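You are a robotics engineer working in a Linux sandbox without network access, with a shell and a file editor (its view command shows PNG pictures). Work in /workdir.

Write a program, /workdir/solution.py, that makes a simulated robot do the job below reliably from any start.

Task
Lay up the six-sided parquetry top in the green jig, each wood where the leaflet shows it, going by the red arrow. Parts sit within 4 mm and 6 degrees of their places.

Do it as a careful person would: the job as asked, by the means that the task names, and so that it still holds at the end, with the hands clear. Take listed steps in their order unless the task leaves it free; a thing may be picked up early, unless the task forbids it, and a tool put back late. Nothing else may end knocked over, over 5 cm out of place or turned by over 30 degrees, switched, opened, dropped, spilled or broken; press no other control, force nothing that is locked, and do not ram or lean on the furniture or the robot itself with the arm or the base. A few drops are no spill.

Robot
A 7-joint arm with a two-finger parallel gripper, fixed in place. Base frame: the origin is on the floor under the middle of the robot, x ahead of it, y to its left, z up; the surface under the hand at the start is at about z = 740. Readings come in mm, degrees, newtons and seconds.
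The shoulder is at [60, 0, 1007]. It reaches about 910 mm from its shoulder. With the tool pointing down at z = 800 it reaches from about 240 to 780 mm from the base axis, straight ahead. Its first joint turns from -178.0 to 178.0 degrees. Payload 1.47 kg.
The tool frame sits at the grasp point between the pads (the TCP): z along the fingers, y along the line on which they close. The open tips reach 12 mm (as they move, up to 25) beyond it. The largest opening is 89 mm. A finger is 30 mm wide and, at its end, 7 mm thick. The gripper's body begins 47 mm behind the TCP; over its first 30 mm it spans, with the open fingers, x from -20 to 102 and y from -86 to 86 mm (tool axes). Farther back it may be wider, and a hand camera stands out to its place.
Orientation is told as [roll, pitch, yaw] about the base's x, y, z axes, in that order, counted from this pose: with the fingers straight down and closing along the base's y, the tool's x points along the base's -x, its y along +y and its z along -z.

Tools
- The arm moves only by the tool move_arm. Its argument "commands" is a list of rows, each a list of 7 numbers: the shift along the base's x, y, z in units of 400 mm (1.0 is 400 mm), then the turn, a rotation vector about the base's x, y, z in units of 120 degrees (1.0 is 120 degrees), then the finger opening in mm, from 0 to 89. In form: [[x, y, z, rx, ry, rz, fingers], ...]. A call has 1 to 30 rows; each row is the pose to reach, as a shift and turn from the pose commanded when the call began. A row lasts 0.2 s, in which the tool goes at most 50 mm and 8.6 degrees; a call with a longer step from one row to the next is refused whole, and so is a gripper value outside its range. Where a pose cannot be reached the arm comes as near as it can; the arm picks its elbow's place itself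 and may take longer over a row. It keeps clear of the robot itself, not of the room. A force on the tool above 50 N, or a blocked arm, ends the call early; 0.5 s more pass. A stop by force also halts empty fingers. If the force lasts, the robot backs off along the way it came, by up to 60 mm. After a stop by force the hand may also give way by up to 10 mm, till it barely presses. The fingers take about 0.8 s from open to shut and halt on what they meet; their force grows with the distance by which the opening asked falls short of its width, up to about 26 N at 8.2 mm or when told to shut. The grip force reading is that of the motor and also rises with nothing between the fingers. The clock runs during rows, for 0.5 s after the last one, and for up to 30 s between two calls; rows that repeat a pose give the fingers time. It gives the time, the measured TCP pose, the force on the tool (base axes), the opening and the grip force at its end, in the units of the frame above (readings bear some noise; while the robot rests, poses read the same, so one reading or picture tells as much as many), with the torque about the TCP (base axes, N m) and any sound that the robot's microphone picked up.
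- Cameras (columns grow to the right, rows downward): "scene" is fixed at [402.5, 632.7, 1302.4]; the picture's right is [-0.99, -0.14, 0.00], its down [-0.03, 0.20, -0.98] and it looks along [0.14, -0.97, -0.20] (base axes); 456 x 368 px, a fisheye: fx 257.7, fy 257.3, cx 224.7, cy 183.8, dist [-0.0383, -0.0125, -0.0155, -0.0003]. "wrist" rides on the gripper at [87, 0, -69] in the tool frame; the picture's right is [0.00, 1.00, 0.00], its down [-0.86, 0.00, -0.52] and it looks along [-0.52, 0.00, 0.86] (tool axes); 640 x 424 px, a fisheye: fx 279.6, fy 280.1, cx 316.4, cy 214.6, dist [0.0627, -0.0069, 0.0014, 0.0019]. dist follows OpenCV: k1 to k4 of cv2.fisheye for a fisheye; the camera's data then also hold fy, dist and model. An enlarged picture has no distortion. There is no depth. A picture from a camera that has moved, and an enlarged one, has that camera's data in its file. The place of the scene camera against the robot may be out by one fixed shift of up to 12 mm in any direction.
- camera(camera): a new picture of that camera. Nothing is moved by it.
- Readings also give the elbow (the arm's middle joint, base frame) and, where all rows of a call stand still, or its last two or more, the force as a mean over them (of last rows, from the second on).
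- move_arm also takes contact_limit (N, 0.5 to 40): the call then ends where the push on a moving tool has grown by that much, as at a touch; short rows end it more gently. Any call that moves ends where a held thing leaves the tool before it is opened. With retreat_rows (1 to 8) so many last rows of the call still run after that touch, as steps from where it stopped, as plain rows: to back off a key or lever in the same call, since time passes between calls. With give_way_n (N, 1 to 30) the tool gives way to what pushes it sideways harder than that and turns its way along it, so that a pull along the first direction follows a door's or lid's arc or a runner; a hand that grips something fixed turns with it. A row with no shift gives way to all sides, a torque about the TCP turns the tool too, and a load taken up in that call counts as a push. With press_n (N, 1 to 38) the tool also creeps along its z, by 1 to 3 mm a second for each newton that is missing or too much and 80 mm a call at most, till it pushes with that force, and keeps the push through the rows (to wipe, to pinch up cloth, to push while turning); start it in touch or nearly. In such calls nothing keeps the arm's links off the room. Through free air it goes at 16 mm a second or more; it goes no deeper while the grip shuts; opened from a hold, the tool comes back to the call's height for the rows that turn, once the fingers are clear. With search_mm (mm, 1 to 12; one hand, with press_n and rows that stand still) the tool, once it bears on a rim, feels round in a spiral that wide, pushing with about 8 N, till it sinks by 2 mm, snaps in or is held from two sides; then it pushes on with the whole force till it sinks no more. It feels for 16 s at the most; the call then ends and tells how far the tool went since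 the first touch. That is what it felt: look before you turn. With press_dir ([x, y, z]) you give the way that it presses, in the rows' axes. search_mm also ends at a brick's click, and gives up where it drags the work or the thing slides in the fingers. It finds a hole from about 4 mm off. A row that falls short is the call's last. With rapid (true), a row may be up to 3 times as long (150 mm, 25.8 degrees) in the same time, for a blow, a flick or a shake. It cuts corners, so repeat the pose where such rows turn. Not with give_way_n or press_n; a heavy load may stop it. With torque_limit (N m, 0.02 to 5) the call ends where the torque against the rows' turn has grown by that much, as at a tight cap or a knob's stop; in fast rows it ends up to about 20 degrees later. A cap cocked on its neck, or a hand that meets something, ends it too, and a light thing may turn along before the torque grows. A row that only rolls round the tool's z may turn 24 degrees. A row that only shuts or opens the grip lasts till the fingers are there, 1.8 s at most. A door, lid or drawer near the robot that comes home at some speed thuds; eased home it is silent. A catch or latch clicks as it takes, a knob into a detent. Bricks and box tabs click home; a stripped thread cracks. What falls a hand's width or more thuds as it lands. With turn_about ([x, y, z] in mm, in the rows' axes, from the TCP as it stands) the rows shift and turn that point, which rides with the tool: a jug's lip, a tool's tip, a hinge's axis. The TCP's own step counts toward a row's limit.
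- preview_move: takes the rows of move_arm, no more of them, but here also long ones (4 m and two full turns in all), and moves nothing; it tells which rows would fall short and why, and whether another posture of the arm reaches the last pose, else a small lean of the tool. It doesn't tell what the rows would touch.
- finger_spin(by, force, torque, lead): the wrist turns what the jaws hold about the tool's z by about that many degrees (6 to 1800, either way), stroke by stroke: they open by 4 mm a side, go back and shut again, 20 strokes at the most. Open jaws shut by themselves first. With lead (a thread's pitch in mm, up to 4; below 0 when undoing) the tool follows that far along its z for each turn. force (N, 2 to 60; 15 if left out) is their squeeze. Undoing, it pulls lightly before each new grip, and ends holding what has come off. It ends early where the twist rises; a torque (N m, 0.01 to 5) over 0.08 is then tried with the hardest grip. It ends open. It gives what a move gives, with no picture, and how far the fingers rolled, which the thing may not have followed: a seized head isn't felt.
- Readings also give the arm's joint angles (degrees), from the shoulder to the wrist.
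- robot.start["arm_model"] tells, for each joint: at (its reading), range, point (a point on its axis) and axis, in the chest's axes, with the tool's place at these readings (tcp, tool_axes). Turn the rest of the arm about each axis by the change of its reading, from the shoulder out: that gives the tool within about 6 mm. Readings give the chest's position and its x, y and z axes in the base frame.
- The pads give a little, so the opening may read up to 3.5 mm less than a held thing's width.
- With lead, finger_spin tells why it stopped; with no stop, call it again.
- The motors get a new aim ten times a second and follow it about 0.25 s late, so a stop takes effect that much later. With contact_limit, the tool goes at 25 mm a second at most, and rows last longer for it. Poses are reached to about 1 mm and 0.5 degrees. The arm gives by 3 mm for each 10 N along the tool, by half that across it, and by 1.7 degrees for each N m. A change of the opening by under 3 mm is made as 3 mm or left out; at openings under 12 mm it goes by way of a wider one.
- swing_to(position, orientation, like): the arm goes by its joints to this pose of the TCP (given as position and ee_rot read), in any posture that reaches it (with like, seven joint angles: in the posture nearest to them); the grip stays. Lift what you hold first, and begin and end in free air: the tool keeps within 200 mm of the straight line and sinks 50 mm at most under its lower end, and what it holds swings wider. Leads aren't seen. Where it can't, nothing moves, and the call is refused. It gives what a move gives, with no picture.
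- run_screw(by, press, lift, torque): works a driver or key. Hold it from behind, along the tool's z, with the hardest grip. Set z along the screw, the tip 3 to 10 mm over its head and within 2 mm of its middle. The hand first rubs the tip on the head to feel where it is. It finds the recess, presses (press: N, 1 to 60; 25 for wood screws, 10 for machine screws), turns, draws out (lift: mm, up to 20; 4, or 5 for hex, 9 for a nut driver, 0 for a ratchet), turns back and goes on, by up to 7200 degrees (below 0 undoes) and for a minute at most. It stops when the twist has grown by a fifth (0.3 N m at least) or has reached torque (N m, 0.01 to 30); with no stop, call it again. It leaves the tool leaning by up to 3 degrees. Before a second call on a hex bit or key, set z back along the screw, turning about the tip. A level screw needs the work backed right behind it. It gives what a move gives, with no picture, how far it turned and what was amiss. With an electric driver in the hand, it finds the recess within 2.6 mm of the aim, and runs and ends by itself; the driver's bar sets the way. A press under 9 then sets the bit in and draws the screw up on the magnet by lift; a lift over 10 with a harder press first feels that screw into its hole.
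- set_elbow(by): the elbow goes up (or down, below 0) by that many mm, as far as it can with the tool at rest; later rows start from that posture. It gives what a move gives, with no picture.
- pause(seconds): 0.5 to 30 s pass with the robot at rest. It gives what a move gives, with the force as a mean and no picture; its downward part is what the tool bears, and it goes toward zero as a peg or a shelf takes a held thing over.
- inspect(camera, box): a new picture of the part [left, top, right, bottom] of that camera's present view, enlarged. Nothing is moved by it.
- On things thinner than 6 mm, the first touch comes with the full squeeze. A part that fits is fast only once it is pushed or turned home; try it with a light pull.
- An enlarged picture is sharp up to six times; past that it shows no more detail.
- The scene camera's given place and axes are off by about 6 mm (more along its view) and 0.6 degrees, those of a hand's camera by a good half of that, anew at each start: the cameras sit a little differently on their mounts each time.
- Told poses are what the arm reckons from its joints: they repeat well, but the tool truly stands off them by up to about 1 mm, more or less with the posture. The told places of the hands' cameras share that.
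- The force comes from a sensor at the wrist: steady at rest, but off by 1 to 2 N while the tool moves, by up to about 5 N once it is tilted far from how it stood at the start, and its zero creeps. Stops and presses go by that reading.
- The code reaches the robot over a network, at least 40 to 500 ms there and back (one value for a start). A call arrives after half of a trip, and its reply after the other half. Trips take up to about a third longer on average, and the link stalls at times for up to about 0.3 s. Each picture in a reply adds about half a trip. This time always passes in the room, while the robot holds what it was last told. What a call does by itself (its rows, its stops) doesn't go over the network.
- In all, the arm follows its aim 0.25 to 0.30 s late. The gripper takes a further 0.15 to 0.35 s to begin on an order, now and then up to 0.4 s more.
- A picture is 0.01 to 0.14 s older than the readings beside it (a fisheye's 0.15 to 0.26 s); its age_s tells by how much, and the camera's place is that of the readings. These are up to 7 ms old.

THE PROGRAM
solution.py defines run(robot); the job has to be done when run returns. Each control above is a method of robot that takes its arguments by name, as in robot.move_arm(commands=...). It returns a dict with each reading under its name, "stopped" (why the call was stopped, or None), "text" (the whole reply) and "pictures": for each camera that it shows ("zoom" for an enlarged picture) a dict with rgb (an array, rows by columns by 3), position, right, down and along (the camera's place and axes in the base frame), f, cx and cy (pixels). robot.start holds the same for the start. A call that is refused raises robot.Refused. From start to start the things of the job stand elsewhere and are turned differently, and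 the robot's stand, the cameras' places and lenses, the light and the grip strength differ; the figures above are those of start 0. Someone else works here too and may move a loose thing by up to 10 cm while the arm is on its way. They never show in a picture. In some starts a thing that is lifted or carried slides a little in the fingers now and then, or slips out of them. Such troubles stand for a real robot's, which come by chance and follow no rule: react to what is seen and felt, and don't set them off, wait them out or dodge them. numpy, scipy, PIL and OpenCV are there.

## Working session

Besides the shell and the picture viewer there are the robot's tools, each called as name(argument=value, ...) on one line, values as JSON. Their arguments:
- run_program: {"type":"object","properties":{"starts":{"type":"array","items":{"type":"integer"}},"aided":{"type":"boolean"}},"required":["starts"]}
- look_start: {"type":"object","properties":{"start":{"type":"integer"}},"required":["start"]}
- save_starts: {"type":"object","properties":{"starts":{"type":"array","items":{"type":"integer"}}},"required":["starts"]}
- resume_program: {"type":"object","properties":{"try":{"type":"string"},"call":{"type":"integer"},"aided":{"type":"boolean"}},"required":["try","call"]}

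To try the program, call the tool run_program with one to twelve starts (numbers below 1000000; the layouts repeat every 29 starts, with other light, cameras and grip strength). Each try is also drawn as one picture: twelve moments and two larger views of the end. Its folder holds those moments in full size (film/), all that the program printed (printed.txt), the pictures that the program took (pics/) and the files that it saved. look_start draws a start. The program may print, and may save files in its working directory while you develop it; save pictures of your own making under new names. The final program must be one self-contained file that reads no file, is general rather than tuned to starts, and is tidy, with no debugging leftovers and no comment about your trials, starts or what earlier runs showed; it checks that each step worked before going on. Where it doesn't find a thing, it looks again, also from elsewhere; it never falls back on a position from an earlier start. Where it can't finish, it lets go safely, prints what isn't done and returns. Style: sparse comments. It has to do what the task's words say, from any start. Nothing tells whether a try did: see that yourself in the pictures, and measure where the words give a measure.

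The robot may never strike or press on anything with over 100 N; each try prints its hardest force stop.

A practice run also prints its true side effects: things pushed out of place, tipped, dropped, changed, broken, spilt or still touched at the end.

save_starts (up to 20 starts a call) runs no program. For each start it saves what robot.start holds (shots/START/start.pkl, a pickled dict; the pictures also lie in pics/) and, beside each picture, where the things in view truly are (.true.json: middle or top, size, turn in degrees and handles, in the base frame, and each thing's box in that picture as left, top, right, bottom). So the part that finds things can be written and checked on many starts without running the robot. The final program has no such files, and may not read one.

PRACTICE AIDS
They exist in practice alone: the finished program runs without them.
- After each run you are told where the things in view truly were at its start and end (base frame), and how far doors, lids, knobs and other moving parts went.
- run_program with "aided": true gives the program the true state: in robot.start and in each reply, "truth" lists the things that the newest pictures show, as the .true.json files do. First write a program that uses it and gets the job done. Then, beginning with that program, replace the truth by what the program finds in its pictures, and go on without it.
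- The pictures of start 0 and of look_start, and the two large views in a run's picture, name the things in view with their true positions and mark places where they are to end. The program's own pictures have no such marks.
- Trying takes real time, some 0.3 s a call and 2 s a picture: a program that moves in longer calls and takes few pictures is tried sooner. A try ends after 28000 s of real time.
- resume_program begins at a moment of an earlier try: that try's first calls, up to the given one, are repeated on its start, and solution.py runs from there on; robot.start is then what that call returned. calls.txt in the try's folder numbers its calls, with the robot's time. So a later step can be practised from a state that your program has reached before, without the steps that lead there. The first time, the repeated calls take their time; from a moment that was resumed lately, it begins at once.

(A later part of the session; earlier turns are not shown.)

View /tmp/a.png

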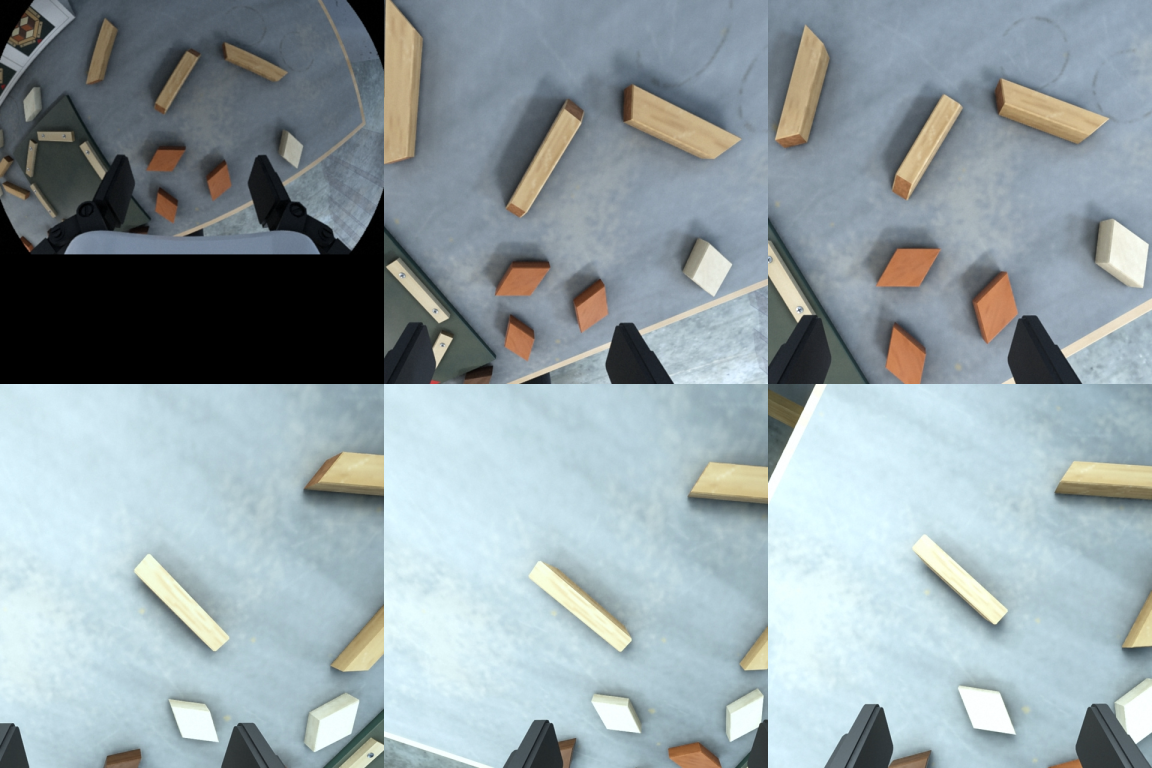

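```bash
cd /workdir && ls && wc -l src/*.py && cat build.sh && cat src/00_head.py src/10_view.py src/15_edges.py
```

```text
__pycache__
build.sh
dev
ev.sh
lg.sh
pics
runs
shots
solution.py
src
start0
  121 src/00_head.py
   86 src/10_view.py
  105 src/15_edges.py
   80 src/20_jig.py
  247 src/30_parts.py
   93 src/35_strays.py
   72 src/40_leaflet.py
  153 src/50_arm.py
  307 src/60_bench.py
  214 src/70_plan.py
  274 src/80_job.py
 1752 total
#!/bin/sh
cd /workdir && cat src/*.py $@ dev/rec.py > solution.py && python3 -m py_compile solution.py
"""Lays up the six-sided parquetry top in the green jig, following the leaflet.

Lengths are in mm, angles in degrees, and poses are 4 x 4 matrices in the base frame.
"""
import contextlib
import itertools
import math
from collections import Counter, namedtuple

import cv2
import numpy as np
from scipy.optimize import linear_sum_assignment, minimize
from scipy.spatial import ConvexHull
from scipy.spatial.transform import Rotation

TABLE_Z = 740.0
THICK = 20.0
BEVEL_IN, BEVEL_HIGH = 0.8, 1.5
PITCH = 45.0

# The jig's frame: origin in the middle of the board's top, x the way the arrow points.
BOARD_THICK = 9.0
BOARD_X = (-150.0, 142.0)
BOARD_Y = 124.0
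FENCE_IN, FENCE_OUT, FENCE_HALF, FENCE_HIGH, FENCE_BEVEL = 100.2, 118.3, 48.1, 8.0, 2.0
ARROW_X = -138.0

WOODS = ("maple", "cherry", "walnut")


class Trouble(Exception):
    """A step did not work out."""


# ---------------------------------------------------------------- geometry

def unit(angle):
    return np.array([math.cos(math.radians(angle)), math.sin(math.radians(angle)), 0.0])


def circle(radius, count=12):
    return np.array([radius * unit(360 * k / count) for k in range(count)])


def heading(vector):
    return math.degrees(math.atan2(vector[1], vector[0]))


def wrap(angle, period=360.0):
    return (angle + period / 2) % period - period / 2


def frame(place=(0, 0, 0), turn=(0, 0, 0)):
    pose = np.eye(4)
    pose[:3, :3] = cv2.Rodrigues(np.radians(np.asarray(turn, float)))[0]
    pose[:3, 3] = place
    return pose


def level(place, yaw):
    return frame(place, (0, 0, yaw))


def inverse(pose):
    return np.linalg.inv(pose)


def apply(pose, points):
    return np.asarray(points, float) @ pose[:3, :3].T + pose[:3, 3]


def raised(pose, by):
    return frame((0, 0, by)) @ pose


def yaw_of(pose):
    return heading(pose[:, 0])


def turn_between(first, second):
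    return Rotation.from_matrix(second[:3, :3] @ first[:3, :3].T).as_rotvec(degrees=True)


def distance(first, second):
    return float(np.linalg.norm(first[:2, 3] - second[:2, 3]))


def apart(first, second):
    """How much two poses differ, with a degree counted as 2 mm."""
    return math.hypot(np.linalg.norm(first[:3, 3] - second[:3, 3]), 2 * np.linalg.norm(turn_between(first, second)))


def between(first, second, share):
    pose = frame(turn=share * turn_between(first, second)) @ first
    pose[:3, 3] = first[:3, 3] + share * (second[:3, 3] - first[:3, 3])
    return pose


def slant(pose):
    """The angle between a pose's z axis and the vertical."""
    return math.degrees(math.acos(min(1.0, abs(pose[2, 2]))))


def grid(xs, ys, z=0.0):
    x, y = np.meshgrid(xs, ys)
    return np.dstack([x, y, np.full(x.shape, z)])


def spread(start, end, spacing, margin=0.0):
    start, end = np.asarray(start, float), np.asarray(end, float)
    length = np.linalg.norm(end - start)
    count = max(1, round((length - 2 * margin) / spacing))
    along = margin + (np.arange(count) + 0.5) * (length - 2 * margin) / count
    return start + along[:, None] * (end - start) / length


def tip_reach(width):
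    """How far the finger tips stand beyond the TCP at this opening."""
    return float(np.interp(width, [0, 22, 38, 50, 60, 75, 89], [24.2, 25.2, 24.4, 22.9, 21.0, 17.1, 12.3]))


# ---------------------------------------------------------------- pictures

def camera_pose(picture):
    pose = frame(picture["position"])
    axes = np.column_stack([picture["right"], picture["down"], picture["along"]])
    pose[:3, :3] = Rotation.from_matrix(axes).as_matrix()
    return pose


class View:
    """A wrist picture, with the camera's pose corrected by the error of its mount."""

    def __init__(self, picture, tool, width, on_tool, mount):
        self.rgb = np.asarray(picture["rgb"], np.float32)
        self.focal = np.array([picture["f"], picture.get("fy", picture["f"])])
        self.centre = np.array([picture["cx"], picture["cy"]])
        self.fisheye = picture["dist"] if picture.get("model") == "fisheye" else None
        # The told axes are finer than the tool's; the place is tied to the TCP, as the fingers are.
        self.told = camera_pose(picture)
        self.told[:3, 3] = tool[:3, 3] - self.told[:3, :3] @ inverse(on_tool)[:3, 3]
        self.pose = self.told @ mount
        self.tool, self.width = tool, width

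    @property
    def eye(self):
        return self.pose[:3, 3]

    def project(self, points):
        local = (points - self.eye) @ self.pose[:3, :3]
        flat = local[..., :2] / np.maximum(local[..., 2:], 1e-3)
        if self.fisheye is not None:
            radius = np.linalg.norm(flat, axis=-1, keepdims=True) + 1e-9
            angle = np.arctan(radius)
            flat = flat * angle * np.polyval([*self.fisheye[::-1], 1.0], angle ** 2) / radius
        return flat * self.focal + self.centre

    def frames(self, points):
        pixels = self.project(points)
        size = np.array(self.rgb.shape[1::-1])
        inside = ((pixels > 3) & (pixels < size - 4)).all(-1)
        if self.fisheye is not None:
            inside &= np.linalg.norm(pixels - self.centre, axis=-1) < 0.5 * size[0]
        return inside

    def shows(self, points):
        """Which points lie in the picture and are not behind the hand."""
        seen = self.frames(points)
        to_tool = inverse(self.tool)
        eye, local = apply(to_tool, self.eye), apply(to_tool, points)
        for x in (18.0, 0.0, -18.0):
            share = (eye[0] - x) / np.maximum(eye[0] - local[..., 0], 1e-3)
            out = np.abs(eye[1] + share * (local[..., 1] - eye[1])) - self.width / 2
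            back = tip_reach(self.width) - eye[2] - share * (local[..., 2] - eye[2])
            finger = (back > -2.5) & (out > -1.5) & (out < 11 + 0.25 * back)
            links = (back > 34) & (out > -1.5 - 1.2 * (back - 34)) & (out < 50 + 0.3 * back)
            seen &= ~((share < 1) & (finger | links | (back > 56)))
        return seen

    def colours(self, points):
        return sample(self.rgb, self.project(points))


def sample(image, pixels):
    flat = np.clip(pixels, -9, 9999).reshape(-1, 2).astype(np.float32)
    padded = np.resize(flat, (len(flat) // 512 + 1, 512, 2))
    values = cv2.remap(image, padded, None, cv2.INTER_LINEAR, borderMode=cv2.BORDER_REPLICATE)
    return values.reshape(-1, *image.shape[2:])[:len(flat)].reshape(pixels.shape[:-1] + image.shape[2:])


def warmth(rgb):
    return np.log((rgb[..., 0] + 12) / (rgb[..., 2] + 12))


def redness(rgb):
    return np.log((rgb[..., 0] + 12) / (rgb[..., 1] + 12))


def lightness(rgb):
    return np.log(rgb.mean(-1) + 12)


def likeness(rgb, colour):
    return np.exp(-sum(((measure(rgb) - measure(colour)) / leeway) ** 2
                       for measure, leeway in ((warmth, 0.35), (redness, 0.16), (lightness, 1.2))))


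class Solid:
    """A convex body, as its faces and as points along its edges."""

    def __init__(self, corners):
        self.corners = np.array(corners, float)
        self.faces = np.unique(ConvexHull(self.corners).equations.round(5) + 0.0, axis=0)
        on_face = abs(self.above(self.corners)) < 0.01
        points, ways, sides, lengths = [], [], [], []
        for pair in itertools.combinations(range(len(self.faces)), 2):
            ends = self.corners[on_face[:, pair].all(1)]
            length = np.linalg.norm(ends[1] - ends[0]) if len(ends) == 2 else 0
            if length > 12:
                along = spread(ends[0], ends[1], 2.5, margin=2.0)
                points += list(along)
                ways += [(ends[1] - ends[0]) / length] * len(along)
                sides += [pair] * len(along)
                lengths += [length] * len(along)
        self.points, self.ways, self.sides, self.lengths = map(np.array, (points, ways, sides, lengths))

    def above(self, points):
        return points @ self.faces[:, :3].T + self.faces[:, 3]

    def edges(self, eye, facing):
        """Edge points at which so many faces are turned to the eye: 1 on the outline, 2 on creases."""
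        chosen = (self.above(eye) > 0)[self.sides].sum(1) == facing
        points, ways = self.points[chosen], self.ways[chosen]
        outward = np.einsum("ij,ij->i", np.cross(points - eye, ways), points - self.corners.mean(0))
        return points, ways * np.sign(outward)[:, None]

    def hides(self, eye, points, grow=1.0):
        start, end = self.above(eye) - grow, self.above(points) - grow
        change = np.where(abs(end - start) < 1e-9, 1e-9, end - start)
        enter = np.where(change < 0, -start / change, 0.0).max(-1)
        leave = np.where(change > 0, -start / change, 1.0).min(-1)
        return enter < np.minimum(leave, 1.0)


class Match:
    """Where a picture shows the given edge points of a body, sought within reach (mm).

    A point's twin lies on a parallel edge that may be found in its stead.
    """

    def __init__(self, view, pose, points, ways, reach, warm_inside=False, twins=None):
        self.view, self.points, self.twins = view, points, twins
        world = apply(pose, points)
        pixels = view.project(world)
        along = view.project(apply(pose, points + 0.1 * ways)) - pixels
        along /= np.linalg.norm(along, axis=1, keepdims=True) + 1e-12
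        self.normals = along[:, ::-1] * (-1, 1)
        self.scale = view.focal[0] / np.linalg.norm(world - view.eye, axis=1)
        limit = np.maximum(reach * self.scale, 2.0)
        steps = np.arange(-math.ceil(limit.max(initial=0)) - 2, math.ceil(limit.max(initial=0)) + 2.1, 0.5)
        spots = pixels[:, None] + steps[:, None] * self.normals[:, None]
        profile = sum(sample(view.rgb, spots + side * along[:, None]) for side in (-1.5, 0, 1.5)) / 3
        inner, outer, steps = profile[:, :-4], profile[:, 4:], steps[2:-2]
        contrast = np.linalg.norm(inner - outer, axis=2)
        relative = contrast / (30 + profile.mean((1, 2)))[:, None]
        warm = np.reshape(warm_inside, (-1, 1)) * (warmth(inner) - warmth(outer))
        merit = (relative + 3 * warm) * np.exp(-0.7 * (steps / limit[:, None]) ** 2)
        peak = (contrast >= np.roll(contrast, 1, 1)) & (contrast > np.roll(contrast, -1, 1))
        merit = np.where(peak & (abs(steps) <= limit[:, None]), merit, 0.0)
        each, best = np.arange(len(points)), merit.argmax(1).clip(1, len(steps) - 2)
        before, at, after = (contrast[each, best + k] for k in (-1, 0, 1))
        offset = steps[best] + (0.25 * (after - before) / np.maximum(2 * at - before - after, 1e-6)).clip(-0.5, 0.5)
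        self.found = pixels + offset[:, None] * self.normals
        self.weight = np.clip((merit[each, best] - 0.03) / 0.12, 0, 1)

    def errors(self, pose):
        """The distances (mm) between the edges found and those of the body at this pose."""
        def offsets(points):
            return ((self.found - self.view.project(apply(pose, points))) * self.normals).sum(1) / self.scale

        own = offsets(self.points)
        other = own if self.twins is None else offsets(self.twins)
        return np.where(abs(other) < abs(own), other, own)

    def agreement(self, pose, within):
        return float(np.sum((self.weight > 0.15) & (abs(self.errors(pose)) < within)) / max(len(self.points), 1))


def improve(errors_at, weights, x, slack, reach):
    """One robust least-squares step on x, which is drawn toward zero the more, the smaller its slack."""
    errors, stiffness = errors_at(x), 1 / np.asarray(slack, float) ** 2
    slope = np.column_stack([errors_at(x + 0.01 * way) - errors for way in np.eye(len(x))]) / 0.01
    step = np.zeros(len(x))
    for width in (2 * reach, reach, reach / 2, reach / 3):
        weight = weights / (1 + ((errors + slope @ step) / width) ** 2) ** 2
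        step = np.linalg.solve(slope.T @ (weight[:, None] * slope) + np.diag(stiffness),
                               -slope.T @ (weight * errors) - stiffness * x)
    return x + step


def adjust(matcher, anchor, slack, reaches, start=(0, 0, 0, 0, 0, 0)):
    """The pose near anchor that fits the edges which matcher(pose, reach) finds."""
    def pose(x):
        return anchor @ frame(x[:3], x[3:])

    x = np.array(start, float)
    for reach in reaches:
        match = matcher(pose(x), reach)
        x = improve(lambda trial: match.errors(pose(trial)), match.weight, x, slack, reach)
    return pose(x), match
```

```bash
cd /workdir && cat src/20_jig.py src/30_parts.py
```

```text
# ---------------------------------------------------------------- the jig

FENCE_ANGLES = range(30, 360, 60)


def on_fence(points, grow):
    return np.any([(abs(points @ unit(angle) - (FENCE_IN + FENCE_OUT) / 2) < (FENCE_OUT - FENCE_IN) / 2 + grow)
                   & (abs(points @ unit(angle + 90)) < FENCE_HALF + grow) for angle in FENCE_ANGLES], axis=0)


def spot_jig(view, table_z):
    """The rough pose of the empty jig, by its ring of fences and its red arrow, or None."""
    span = np.arange(-640, 640, 4.0)
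    points = grid(view.eye[0] + span, view.eye[1] + span, table_z + BOARD_THICK + FENCE_HIGH)
    rgb, seen = view.colours(points), view.shows(points)
    pale = lightness(rgb) + 2 * warmth(rgb) - 2 * abs(redness(rgb))
    ridges = cv2.morphologyEx(pale, cv2.MORPH_TOPHAT, cv2.getStructuringElement(cv2.MORPH_ELLIPSE, (11, 11)))
    ridges = np.clip(ridges / 0.5, 0, 1) * seen
    best = (0.0, None, None)
    for yaw in range(0, 60, 3):
        window = apply(level((0, 0, 0), -yaw), grid(*[np.arange(-144, 145, 4.0)] * 2))
        fences, around = on_fence(window, 0), on_fence(window, 14) & ~on_fence(window, 4)
        match = cv2.filter2D(ridges, -1, fences / fences.sum() - around / around.sum())
        _, score, _, (column, row) = cv2.minMaxLoc(match)
        if score > best[0]:
            best = (score, points[row, column] - (0, 0, FENCE_HIGH), yaw)
    score, place, yaw = best
    if score < 0.4:
        return None
    patch = grid(ARROW_X + np.arange(-12, 13, 2), np.arange(-12, 13, 2))
    poses = [level(place, yaw + 60 * k) for k in range(6)]
    red = []
    for pose in poses:
        rgb = view.colours(apply(pose, patch))
        red.append(np.mean((redness(rgb) > 0.5) & (warmth(rgb) < 1.3 * redness(rgb))))
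    return poses[int(np.argmax(red))] if max(red) > 0.1 else None


FENCES = [Solid(apply(level((0, 0, 0), angle),
                      [(x, y, z) for y in (-FENCE_HALF, FENCE_HALF)
                       for x, z in ((FENCE_IN, 0), (FENCE_IN, FENCE_HIGH - FENCE_BEVEL),
                                    (FENCE_IN + FENCE_BEVEL, FENCE_HIGH), (FENCE_OUT, FENCE_HIGH), (FENCE_OUT, 0))]))
          for angle in FENCE_ANGLES]
BOARD = Solid(list(itertools.product(BOARD_X, (-BOARD_Y, BOARD_Y), (-30, -1))))


def in_sight(view, points, parts=()):
    seen = view.shows(points)
    for part in parts:
        seen &= ~part.hides(view.eye, points)
    return seen


def match_fences(view, jig, reach, parts=()):
    eye = apply(inverse(jig), view.eye)
    points, ways = (np.vstack(column) for column in zip(*(fence.edges(eye, 1) for fence in FENCES)))
    seen = in_sight(view, apply(jig, points), parts)
    return Match(view, jig, points[seen], ways[seen], reach, warm_inside=True)


def calibrate(views, jig):
    """The camera mount's error and the jig's pose that best explain the views, and how well they do."""
    def arrange(x):
        for view in views:
            view.pose = view.told @ frame(x[:3], x[3:6])
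        return jig @ level(x[6:9], x[9])

    def errors(x):
        pose = arrange(x)
        return np.concatenate([match.errors(pose) for match in matches])

    x, slack = np.zeros(10), [1, 1, 1, 0.1, 0.1, 0.1, 50, 50, 0.002, 50]
    for count in range(1, len(views) + 1):
        for reach in (14, 14, 8, 4) + (3, 2) * (count == len(views)):
            matches = [match_fences(view, arrange(x), reach) for view in views[:count]]
            x = improve(errors, np.concatenate([match.weight for match in matches]), x, slack, 1.5 * reach)
    pose = arrange(x)
    return frame(x[:3], x[3:6]), pose, min(match.agreement(pose, 1.5) for match in matches)


# ---------------------------------------------------------------- the parts

FLAT = (50, 50, 0.01, 0.01, 0.01, 50)


class Shape:
    """A bevelled prism about its middle; a grip is the normal and the distance of two parallel faces."""

    def __init__(self, outline, across, sides, turns):
        self.outline, self.across, self.turns = np.array(outline, float), across, turns
        self.grips = [(unit(angle), across) for angle in sides] + [(np.array([0.0, 0.0, 1.0]), THICK)]
        high = THICK / 2
        self.solid = Solid(np.vstack([self.ring(0, BEVEL_HIGH - high), self.ring(0, high - BEVEL_HIGH),
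                                      self.ring(-BEVEL_IN, -high), self.ring(-BEVEL_IN, high)]))
        self.sharp = Solid(np.vstack([self.ring(-BEVEL_IN / 2, side * (high - BEVEL_HIGH / 2)) for side in (-1, 1)]))
        face = grid(np.arange(-60, 60, 3), np.arange(-30, 30, 3), high).reshape(-1, 3)
        self.face = face[self.outside(face) < -3]

    @property
    def normals(self):
        ways = np.roll(self.outline, -1, 0) - self.outline
        return ways[:, ::-1] * (1, -1) / np.linalg.norm(ways, axis=1, keepdims=True)

    def ring(self, grow, z):
        after, before = self.normals, np.roll(self.normals, 1, 0)
        corners = self.outline + grow * (after + before) / (1 + (after * before).sum(1, keepdims=True))
        return np.column_stack([corners, np.full(len(corners), z)])

    def rim(self, grow):
        ring = self.ring(grow, THICK / 2)
        return np.vstack([ring + share * (np.roll(ring, -1, 0) - ring) for share in np.linspace(0.1, 0.9, 8)])

    def side_of(self, points):
        return ((points[..., None, :2] - self.outline) * self.normals).sum(-1).argmax(-1)

    def outside(self, points):
        """How far the points lie outside the outline, seen from above."""
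        offsets = points[..., None, :2] - self.outline
        ways = np.roll(self.outline, -1, 0) - self.outline
        share = np.clip((offsets * ways).sum(-1) / (ways ** 2).sum(-1), 0, 1)
        depth = (offsets * self.normals).sum(-1).max(-1)
        return np.where(depth > 0, np.linalg.norm(offsets - share[..., None] * ways, axis=-1).min(-1), depth)


LOZENGE = Shape([(38.4, 0), (0, 22.17), (-38.4, 0), (0, -22.17)], 38.4, (60, 120), (0, 180))
STRIP = Shape([(57.35, -10.75), (44.94, 10.75), (-44.94, 10.75), (-57.35, -10.75)], 21.5, (90,), (0,))


def shape_of(kind):
    return STRIP if kind == "strip" else LOZENGE


class Part:
    def __init__(self, kind, pose, merit=0.0):
        self.kind, self.shape, self.pose, self.merit = kind, shape_of(kind), pose, merit

    def hides(self, eye, points):
        own = inverse(self.pose)
        return self.shape.solid.hides(apply(own, eye), apply(own, points))

    def outside(self, points):
        return self.shape.outside(apply(inverse(self.pose), points))

    def height_at(self, points):
        """The height of its upper side over these points, or 0 beside it."""
        faces = self.shape.sharp.faces @ inverse(self.pose)
        rise = np.where(abs(faces[:, 2]) < 1e-6, 1e-6, faces[:, 2])
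        heights = -(points[..., :2] @ faces[:, :2].T + faces[:, 3]) / rise
        top, bottom = heights[..., rise > 0].min(-1), heights[..., rise < 0].max(-1)
        return top * (top > bottom)

    def settled(self, floor_z):
        """The part resting at this height on the face that points down most."""
        normals = self.shape.sharp.faces[:, :3] @ self.pose[:3, :3].T
        pose = self.pose.copy()
        pose[:3, :3] = Rotation.align_vectors([(0, 0, -1)], [normals[normals[:, 2].argmin()]])[0].as_matrix() @ pose[:3, :3]
        return self.at(raised(pose, floor_z - self.at(pose).bottom()))

    def overlaps(self, other):
        return np.mean(other.outside(apply(self.pose, self.shape.face)) < 0) > 0.1

    def corners(self):
        return apply(self.pose, self.shape.solid.corners)

    def bottom(self):
        return self.corners()[:, 2].min()

    def at(self, pose):
        return Part(self.kind, pose, self.merit)

    def surround(self, margin):
        return apply(self.pose, np.vstack([self.shape.ring(0, 0) + shift for shift in circle(margin, 8)]))


def part_matcher(view, shape, others=()):
    def matcher(pose, reach):
        eye = apply(inverse(pose), view.eye)
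        outline, creases = shape.solid.edges(eye, 1), shape.sharp.edges(eye, 2)
        points, ways = (np.vstack(pair) for pair in zip(outline, creases))
        on_outline = np.arange(len(points)) < len(outline[0])
        # A side's lower edge is often lost in its shadow, and its upper edge may be lit like the face.
        paired = (abs(ways[:, 2]) < 0.5) & (~on_outline | (points[:, 2] * eye[2] < 0))
        twins = np.where(paired[:, None], points * (1, 1, -1), points)
        seen = in_sight(view, apply(pose, points), others)
        match = Match(view, pose, points[seen], ways[seen], reach, on_outline[seen], twins[seen])
        match.share_seen = seen.mean()
        return match
    return matcher


def bevel_matcher(view, shape):
    """For close-ups, in which both edges of a bevel show."""
    def matcher(pose, reach):
        eye = apply(inverse(pose), view.eye)
        outline, creases = shape.solid.edges(eye, 1), shape.solid.edges(eye, 2)
        points, ways = (np.vstack(pair) for pair in zip(outline, creases))
        across = np.column_stack([BEVEL_IN * shape.normals[shape.side_of(points)], np.full(len(points), -BEVEL_HIGH)])
        paired = (np.arange(len(points)) >= len(outline[0])) & (abs(ways[:, 2]) < 0.5) & (points[:, 2] > 0)
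        twins = points + across * (paired * np.where(points[:, 2] > THICK / 2 - 0.1, 1, -1))[:, None]
        seen = view.frames(apply(pose, points))
        return Match(view, pose, points[seen], ways[seen], reach, twins=twins[seen])
    return matcher


def fit_held(view, part):
    """The part as it sits between the pads, on which it may have slid and turned."""
    pivot = view.tool @ frame((0, 0, 20))

    def fit(slide, sink, pitch, reaches):
        pose = pivot @ frame((slide, 0, sink), (0, pitch, 0)) @ inverse(pivot) @ part.pose
        pose, match = adjust(bevel_matcher(view, part.shape), pose, [5] * 6, reaches)
        good, side = (match.weight > 0.1) & (abs(match.errors(pose)) < 0.2), part.shape.side_of(match.points)
        return Part(part.kind, pose, np.mean([good[side == k].sum() / max((side == k).sum(), 1) for k in range(4)]))

    best = clearest(fit(*guess, (4, 3, 2, 1, 0.6, 0.4)) for guess in itertools.product((0, -6, 6), (0, 5), (0, -10, 10)))
    for _ in range(4):
        moved = inverse(pivot) @ best.pose @ inverse(part.pose) @ pivot
        state, before = np.array([moved[0, 3], moved[2, 3], turn_between(np.eye(4), moved)[1]]), best.merit
        best = clearest(fit(*state + hop, (1, 0.7, 0.5, 0.4, 0.3))
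                        for hop in itertools.product((0, -1.3, 1.3), (0, -1.8, 1.8), (0, -2, 2)))
        if best.merit < before + 0.04:
            break
    return best


def clearest(parts):
    return max(parts, key=lambda part: part.merit)


def fit_merit(view, shape, pose, others=(), least_seen=0.75):
    """From 0 to 1: how well the picture bears out every side of a part at this pose."""
    match = part_matcher(view, shape, others)(pose, 2.5)
    if match.share_seen < least_seen:
        return 0.0
    good = (match.weight > 0.5) & (abs(match.errors(pose)) < 0.7 + 0.7 / match.scale)
    side = shape.side_of(match.points)
    upper, lower = match.points[:, 2] > 0.4 * THICK, match.points[:, 2] < -0.4 * THICK
    shares = [[good[(side == k) & rim].mean() for rim in (upper, lower) if ((side == k) & rim).sum() > 3]
              for k in range(len(shape.outline))]
    shares = [max(pair) for pair in shares if pair]
    return float(np.mean(shares) + min(shares)) / 2 - 0.1 * (4 - len(shares)) if shares else 0.0


def face_colour(view, part):
    return np.median(view.colours(apply(part.pose, part.shape.face)), axis=0)


def track(view, part):
    """A level part where its face now shows, close to where it was; the merit tells how clearly."""
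    colour, pose = face_colour(view, part), part.pose
    rims = np.array([part.shape.rim(grow) for grow in (-2.2, -1.3, -0.3, 0.4)])
    for step in (2.0, 1.0, 0.4, 0.15):
        span = step * np.arange(-4, 5)
        turned, shifts = [pose @ level((0, 0, 0), 1.4 * turn) for turn in span], grid(span, span).reshape(-1, 3)
        points = np.array([apply(trial, rims) for trial in turned])[:, None] + shifts[:, None, None]
        unlike = np.tanh(np.linalg.norm(np.log((view.colours(points) + 12) / (colour + 12)), axis=-1) / 0.6)
        merits = unlike.mean(-1) @ (-0.5, -0.5, 0.5, 0.5)
        turn, shift = np.unravel_index(merits.argmax(), merits.shape)
        pose = frame(shifts[shift]) @ turned[turn]
    return Part(part.kind, pose, merits.max())


Patch = namedtuple("Patch", "score shape place yaw")


def wood_patches(view, middle, radius, floor_z, allowed):
    """Patches of wood of about a part's size within radius of middle, the clearest first."""
    span = np.arange(-radius - 80, radius + 80, 3.0)
    points = grid(middle[0] + span, middle[1] + span, floor_z + THICK / 2)
    rgb, seen = view.colours(points), view.shows(points)
    wanted = seen & allowed(points) & (np.linalg.norm(points[..., :2] - middle[:2], axis=-1) < radius)
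    if not wanted.any():
        return []
    wood = warmth(rgb) + 0.25 * np.maximum(lightness(rgb), np.median(lightness(rgb)[seen]))
    wood[~seen] = np.median(wood[seen])
    ground = cv2.medianBlur(np.clip(100 * wood, 0, 255).astype(np.uint8), 51) / 100
    wood = np.clip((wood - ground - 0.05) / 0.2, 0, 1).astype(np.float32)
    window = grid(*[np.arange(-27, 28) * 3.0] * 2)
    patches = []
    for shape in (LOZENGE, STRIP):
        scores = []
        for yaw in range(0, 180, 10):
            outside = shape.outside(apply(level((0, 0, 0), -yaw), window))
            inner, outer = outside < 0, (outside > 7) & (outside < 17)
            scores.append(cv2.filter2D(wood, -1, inner / inner.sum() - outer / outer.sum()))
        best, yaws = cv2.GaussianBlur(np.max(scores, axis=0), (0, 0), 1.0), 10 * np.argmax(scores, axis=0)
        peaks = (best > 0.3) & (best >= cv2.dilate(best, np.ones((9, 9)))) & wanted
        patches += [Patch(score, shape, place, yaw) for score, place, yaw in zip(best[peaks], points[peaks], yaws[peaks])]
    return sorted(patches, key=lambda patch: -patch.score)


def find_parts(view, patches):
    """The parts that lie flat at these patches."""
    parts = []
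    for _, shape, place, yaw in patches:
        if any(part.merit > 0.9 and part.outside(place) < 0 for part in parts):
            continue
        for turn in ((0, 180) if shape is STRIP else (0, 30, -30, 60, -60, 90)):
            pose, _ = adjust(part_matcher(view, shape), level(place, yaw + turn), FLAT, (10, 7, 4, 2))
            merit = fit_merit(view, shape, pose)
            if merit > 0.5:
                parts.append(Part("strip" if shape is STRIP else wood_of(view, pose), pose, merit))
            if merit > 0.95 and shape is LOZENGE:
                break
    return distinct(parts)


def wood_of(view, pose):
    """Tells a lozenge's wood by its colour against the unshaded table round it."""
    face, around = (view.colours(points[view.shows(points)])
                    for points in (apply(pose, LOZENGE.face), apply(pose, circle(72, 60))))
    face, table = np.median(face, axis=0), np.median(around[around[:, 2] >= np.median(around[:, 2])], axis=0)
    red, light = (measure(face) - measure(table) for measure in (redness, lightness))
    keep("tone", P=pose, t=(0, red, light))
    if light > 2 * red - 0.25:
        return "maple"
    return "cherry" if light + 2.5 * red > 0.5 else "walnut"


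def distinct(parts):
    kept = []
    for part in sorted(parts, key=lambda part: -part.merit):
        if not any(part.overlaps(other) for other in kept):
            kept.append(part)
    return kept
```

```bash
cd /workdir && cat src/35_strays.py src/40_leaflet.py src/50_arm.py
```

```text
# ---------------------------------------------------------------- parts that have fallen

class Sighting:
    """A picture made ready to judge many poses of a part at once."""

    def __init__(self, view, colour, parts):
        self.view = view
        smooth = cv2.GaussianBlur(view.rgb, (0, 0), 1.2)
        dx, dy = cv2.Sobel(smooth, -1, 1, 0), cv2.Sobel(smooth, -1, 0, 1)
        edges = cv2.Canny(np.int16(dx), np.int16(dy), 14, 30, L2gradient=True) > 0
        runs = 90 + np.degrees(np.arctan2(2 * (dx * dy).sum(2), (dx * dx - dy * dy).sum(2))) / 2
        self.gaps = np.array([cv2.distanceTransform(np.uint8(~edges | (abs(wrap(runs - way, 180)) > 16)), cv2.DIST_L2, 3)
                              for way in range(0, 180, 15)])
        self.wood = likeness(smooth, colour)
        self.cover = np.zeros(edges.shape, np.float32)
        for part in parts:
            top = apply(part.pose, part.shape.ring(0, THICK / 2))
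            cv2.fillConvexPoly(self.cover, np.int32(view.project(top).clip(-9999, 9999)), top[:, 2].min() - 3)

    def cells(self, pixels):
        cells = (pixels + 0.5).clip(0, np.array(self.cover.shape[::-1]) - 1).astype(int)
        return cells[..., 1], cells[..., 0]

    def edges(self, solid, facing, turns, places, within):
        """For each pose and edge point: its weight, if so many faces are turned to the eye, its pixel and how well it shows."""
        view, some = self.view, slice(1, None, 3)
        arms, ways = (rows[some] @ turns.transpose(0, 2, 1) for rows in (solid.points, solid.ways))
        points = places[:, None] + arms
        eye = np.einsum("nij,ni->nj", turns, view.eye - places)
        weights = np.isin((solid.above(eye) > 0)[:, solid.sides[some]].sum(-1), facing) / np.sqrt(solid.lengths[some])
        pixels = view.project(points)
        step = view.project(points + ways) - pixels
        way = np.rint(np.degrees(np.arctan2(step[..., 1], step[..., 0])) / 15).astype(int) % 12
        cells = self.cells(pixels)
        gaps = self.gaps[(way, *cells)] * np.linalg.norm(eye, axis=1, keepdims=True) / view.focal[0]
        return weights, pixels, np.where(points[..., 2] < self.cover[cells], 0.5, 1 / (1 + (gaps / within) ** 2))

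    def judge(self, shape, turns, places, within):
        """From 0 to 1 for each pose: how well its edges and its colour show."""
        models = [(shape.sharp, (1, 2))] if within > 1.8 else [(shape.solid, 1), (shape.sharp, 2)]
        weights, pixels, shown = map(np.hstack, zip(*(self.edges(*model, turns, places, within) for model in models)))
        middle = self.view.project(places)[:, None]
        wood = self.wood[self.cells(middle + 0.7 * (pixels - middle))].mean(1)
        return np.average(shown, 1, weights) * np.minimum(0.3 + wood, 1)


def find_stray(views, kind, colour, middle, radius, parts, height_at, random):
    """The part of this kind that lies anyhow round middle, on a scene whose height height_at gives."""
    shape = shape_of(kind)
    sightings = [Sighting(view, colour, parts) for view in views]
    span = np.arange(-radius - 80, radius + 80, 2.0)
    heights = np.float32(height_at(grid(middle[0] + span, middle[1] + span)))

    def sunk(turns, places):
        core = places[:, None] + 0.85 * shape.sharp.points[::3] @ turns.transpose(0, 2, 1)
        return sample(heights, (core[..., :2] - middle[:2] - span[0]) / 2) - core[..., 2]

    def judge(turns, places, within):
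        shown = np.mean([sighting.judge(shape, turns, places, within) for sighting in sightings], axis=0)
        return shown - sunk(turns, places).clip(0, 8).mean(1) / 10

    def guesses(count):
        places = middle + random.uniform(-radius, radius, (4 * count, 3)) * (1, 1, 0)
        wood = np.mean([each.wood[each.cells(each.view.project(places))] for each in sightings], axis=0)
        places = places[random.choice(len(places), count, p=(wood ** 3 + 1e-9) / (wood ** 3 + 1e-9).sum())]
        leans = random.normal(size=(count, 3)) * random.choice([0, 0, 10, 20, 30, 70], (count, 1))
        leans[::12] = (90, 0, 0) if kind == "strip" else 90 * unit(30)
        turns = (Rotation.from_euler("z", random.uniform(0, 360, (count, 1)), degrees=True)
                 * Rotation.from_rotvec(leans * random.choice([-1, 1], (count, 1)), degrees=True)).as_matrix()
        places[:, 2] += sunk(turns, places).max(1) + 1.5
        return turns, places, judge(turns, places, 4)

    def refine(turns, places, within, rounds):
        scores = judge(turns, places, within)
        for _ in range(rounds):
            steps = within * random.normal(size=(len(places), 6)) * random.uniform(0.1, 1.2, (len(places), 1))
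            new_turns = Rotation.from_rotvec(2.5 * steps[:, 3:], degrees=True).as_matrix() @ turns
            new_places = places + steps[:, :3]
            new_scores = judge(new_turns, new_places, within)
            better = new_scores > scores
            turns[better], places[better], scores[better] = new_turns[better], new_places[better], new_scores[better]
        return turns, places, scores

    turns, places, scores = map(np.concatenate, zip(*(guesses(3000) for _ in range(12))))
    for count, rolls, within, rounds in ((1500, 1, 4, 12), (600, 1, 3, 25), (150, 1, 2, 40), (5, 12, 1.6, 70), (12, 1, 1, 150)):
        best = np.argsort(-scores)[:count]
        rolled = turns[best, None] @ [frame(turn=(360 * k / rolls, 0, 0))[:3, :3] for k in range(rolls)]
        turns, places, scores = refine(rolled.reshape(-1, 3, 3), places[best].repeat(rolls, 0), within, rounds)
    pose = frame(places[scores.argmax()])
    pose[:3, :3] = turns[scores.argmax()]
    return Part(kind, pose if pose[2, 2] > 0 else pose @ frame(turn=(0, 180, 0)), scores.max())


# ---------------------------------------------------------------- the leaflet

# The leaflet's frame: origin in the middle of its foot, x into the card. PLAN maps the jig onto its plan view.
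LEAFLET = Solid([(x, y, z) for y in (-211, 211) for x, z in ((-2, 0), (164, 288), (200, 288), (200, 0))])
PLAN = frame(turn=(0, -60, 0)) @ frame((70, -126, 0)) @ np.diag([0.355, 0.355, 0.355, 1])


def plan_shades(points):
    """Roughly how light the plan view is printed at these points of the jig."""
    x, y = points[..., 0], points[..., 1]
    out = np.max([points @ unit(angle) for angle in FENCE_ANGLES], axis=0)
    board = (x > BOARD_X[0]) & (x < BOARD_X[1]) & (abs(y) < BOARD_Y)
    return np.select([out < FENCE_IN - STRIP.across, out < FENCE_IN, on_fence(points, 0), board],
                     [0.4, 0.55, 0.6, 0.15], 1.0).astype(np.float32)


def fit_leaflet(view, guess):
    points = grid(np.arange(-170, 150, 4.0), np.arange(-170, 170, 4.0)).reshape(-1, 3)
    shades = plan_shades(points)

    def pose(x):
        about = frame(PLAN[:3, 3])
        return guess @ about @ level((x[0], x[1], 0), x[2]) @ inverse(about)

    def unlikeness(x):
        return -np.corrcoef(shades, view.colours(apply(pose(x) @ PLAN, points)).mean(-1))[0, 1]

    result = minimize(unlikeness, np.zeros(3), method="Nelder-Mead",
                      options={"initial_simplex": 4 * np.eye(4, 3), "xatol": 0.05})
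    return pose(result.x), -result.fun


def spot_leaflet(view, table):
    """The pose of the leaflet, which stands behind the jig, and how alike it looks."""
    card = grid(np.arange(-170, 150, 9.0), np.arange(-720, 720, 9.0))
    pattern = plan_shades(card[abs(card[:, 0, 1]) < 170])
    best = (-1.0, None)
    for away, turn in itertools.product(range(150, 420, 6), range(-24, 25, 8)):
        pose = table @ level((away, PLAN[1, 3], 0), turn) @ frame((0, -PLAN[1, 3], 0))
        shown = view.colours(apply(pose @ PLAN, card)).mean(-1)
        match = cv2.matchTemplate(shown, pattern, cv2.TM_CCOEFF_NORMED).ravel()
        if match.max() > best[0]:
            best = (match.max(), pose @ frame((0, PLAN[1, 1] * card[match.argmax() + len(pattern) // 2, 0, 1], 0)))
    return fit_leaflet(view, best[1])


def read_plan(view, leaflet):
    """The twelve lozenges that the plan view shows, as parts in the jig's frame, or None."""
    def colours(points):
        return view.colours(apply(leaflet @ PLAN, points))

    radius = PITCH / math.sqrt(3)
    knots = [PITCH * (i * unit(0) + j * unit(60)) for i in range(-3, 3) for j in range(-3, 3)]
    triangles = [[middle for middle in (knot + k * radius * unit(30) for knot in knots)
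                  if max(middle @ unit(angle) for angle in FENCE_ANGLES) < 1.7 * PITCH] for k in (1, 2)]
    # Two triangles make one lozenge where no joint is drawn between them.
    joints = np.array([[np.ptp(colours(spread(a, b, 1.0)), axis=0).sum() if np.linalg.norm(a - b) < 1.1 * radius
                        else 1e6 for b in triangles[1]] for a in triangles[0]])
    pairs = [(triangles[0][i], triangles[1][j]) for i, j in zip(*linear_sum_assignment(joints))]
    light = [lightness(np.median(colours(spread(a, b, 1.0)), axis=0)) for a, b in pairs]
    order = np.argsort(light)[::-1]
    if min(light[order[k - 1]] - light[order[k]] for k in (4, 8)) < 0.04:
        return None
    return [Part(WOODS[rank // 4], level((a + b) / 2 + (0, 0, THICK / 2), heading(b - a)))
            for rank, (a, b) in enumerate(pairs[k] for k in order)]


def border_plan():
    middle = FENCE_IN - 0.4 - STRIP.across / 2
    return [Part("strip", level(middle * unit(angle) + (0, 0, THICK / 2), angle + 90)) for angle in FENCE_ANGLES]


# ---------------------------------------------------------------- the arm

FLIP = np.diag([-1.0, 1.0, -1.0, 1.0])
WRIST_BACK, WRIST_ASIDE = 246.8, 76.0
STRETCH = (180.0, 644.0)


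def hand(place, yaw, tilt=0.0):
    """A tool pose whose camera looks along yaw; a tilt turns the camera's view downward."""
    return level(place, yaw) @ frame(turn=(0, tilt, 0)) @ FLIP


def yaw_and_lean(pose):
    upright = (pose @ FLIP)[:3, :3]
    _, _, z, w = Rotation.from_matrix(upright).as_quat()
    yaw = wrap(2 * math.degrees(math.atan2(z, w)))
    return yaw, Rotation.from_matrix(level((0, 0, 0), -yaw)[:3, :3] @ upright).as_rotvec(degrees=True)


class Arm:
    """Moves the tool to absolute poses and keeps the latest readings."""

    def __init__(self, robot):
        self.robot = robot
        self.mount = np.eye(4)
        start = robot.start
        self.shoulder = (np.array(start["chest position"])
                         + np.array(start["arm_model"]["point"][1]) @ np.array(start["chest axes"]))
        self.opening, self.last_hold = min(start["gripper_width"], 89.0), None
        self.note(start)
        self.aim = self.pose
        self.told_camera = inverse(self.pose) @ camera_pose(start["pictures"]["wrist"])
        self.first_view = self.view(start["pictures"]["wrist"])

    def view(self, picture):
        return View(picture, self.pose, self.width, self.told_camera, self.mount)

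    def note(self, reply):
        self.reply = reply
        self.pose = frame(reply["position"])
        self.pose[:3, :3] = Rotation.from_euler("xyz", reply["ee_rot"], degrees=True).as_matrix()
        self.pose = self.pose @ FLIP
        self.width = reply["gripper_width"]
        self.force, self.torque = np.array(reply["wrist_force"]), np.array(reply["torque"])
        if self.holds:
            self.last_hold = self.pose

    @property
    def holds(self):
        return self.opening == 0 and self.width > 10 and self.reply["grasp_force"] > 6

    def bearing(self, pose):
        return heading(pose[:3, 3] - self.shoulder)

    def radius(self, pose):
        return float(np.linalg.norm(pose[:2, 3] - self.shoulder[:2]))

    def wrist(self, pose):
        """About where the last joint stands at this pose."""
        return wrap(180 + self.bearing(pose) - yaw_and_lean(pose)[0])

    def slack(self, pose):
        """How far the arm is from being fully stretched or folded."""
        x, y, z = apply(inverse(pose), self.shoulder)
        stretch = math.hypot(math.hypot(x, y) - WRIST_ASIDE, z + WRIST_BACK)
        return min(stretch - STRETCH[0], STRETCH[1] - stretch)

    def reaches(self, pose):
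        return self.slack(pose) > 0 and abs(self.wrist(pose)) < 160

    def line(self, start, goal, step):
        """Poses from start to goal, turning the way round that the last joint allows."""
        (yaw, lean), (_, goal_lean) = yaw_and_lean(start), yaw_and_lean(goal)
        turn = wrap(self.bearing(goal) - self.bearing(start)) + self.wrist(start) - self.wrist(goal)
        shift = goal[:3, 3] - start[:3, 3]
        swing = math.hypot(turn, np.linalg.norm(goal_lean - lean))
        count = max(1, math.ceil(max(np.linalg.norm(shift) / step, swing / 7.2)))
        return [level(start[:3, 3] + s * shift, yaw + s * turn) @ frame(turn=lean + s * (goal_lean - lean)) @ FLIP
                for s in np.arange(1, count + 1) / count]

    def rows(self, poses):
        return [[float(v) for v in (*(pose[:3, 3] - self.aim[:3, 3]) / 400,
                                    *turn_between(self.aim, pose) / 120, self.opening)] for pose in poses]

    def follow(self, poses, **options):
        """Runs through the poses; True if nothing stopped the arm."""
        for first in range(0, len(poses), 30):
            part = poses[first:first + 30]
            self.note(self.robot.move_arm(commands=self.rows(part), **options))
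            if self.reply["stopped"]:
                self.aim = self.reached_on([self.aim] + part)
                return False
            if self.off(part[-1]) > 5 and self.free:
                self.aim = self.pose
                return False
            # Rows count from the commanded pose, which is never told: the readings in free air track it.
            self.aim = between(part[-1], self.pose, 0.5 * self.free)
        return True

    @property
    def free(self):
        return np.linalg.norm(self.force) < 2.5

    def reached_on(self, poses):
        nearest = min((between(start, end, share) for start, end in zip(poses, poses[1:])
                       for share in np.linspace(0, 1, 21)), key=self.off)
        return nearest if self.off(nearest) < 3 else self.pose

    def off(self, pose):
        return apart(self.pose, pose)

    def move(self, *goals, step=40.0, opening=None, rest=0, **options):
        if opening is not None:
            self.opening = opening
        poses = [self.aim]
        for goal in goals:
            poses += self.line(poses[-1], goal, step)
        return self.follow(poses[1:] + poses[-1:] * rest, **options)

    def rise(self, by):
        goal = raised(self.aim, by)
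        return self.move(goal, step=25) or self.move(goal, step=25)

    def grip(self, opening):
        self.opening = opening
        self.follow([self.aim] * 2)

    def swing(self, goal):
        """Goes there by the joints, into the posture with the elbow up."""
        turn = Rotation.from_matrix((goal @ FLIP)[:3, :3]).as_euler("xyz", degrees=True)
        self.note(self.robot.swing_to(position=goal[:3, 3].tolist(), orientation=turn.tolist(),
                                      like=[self.bearing(goal), -15, 0, 115, 0, 80, self.wrist(goal)]))
        self.aim = goal if self.off(goal) < 3 else self.pose

    def eye_at(self, eye, yaw, tilt):
        pose = hand((0, 0, 0), yaw, tilt)
        pose[:3, 3] = eye - (pose @ self.told_camera @ self.mount)[:3, 3]
        return pose

    def look(self, points=None):
        """A wrist picture: the whole view, or an enlargement that holds these points."""
        if points is None:
            picture = self.robot.camera(camera="wrist")["pictures"]["wrist"]
        else:
            sight = self.first_view
            pixels = sight.project(apply(sight.pose @ inverse(self.pose @ self.told_camera @ self.mount), points))
            size = np.array(sight.rgb.shape[1::-1])
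            low = np.clip(pixels.min(0), sight.centre - 205, size - 60).clip(0)
            high = np.clip(pixels.max(0), low + 50, np.minimum(size, sight.centre + 205))
            picture = self.robot.inspect(camera="wrist", box=[int(v) for v in (*low, *high)])["pictures"]["zoom"]
        return self.view(picture)
```

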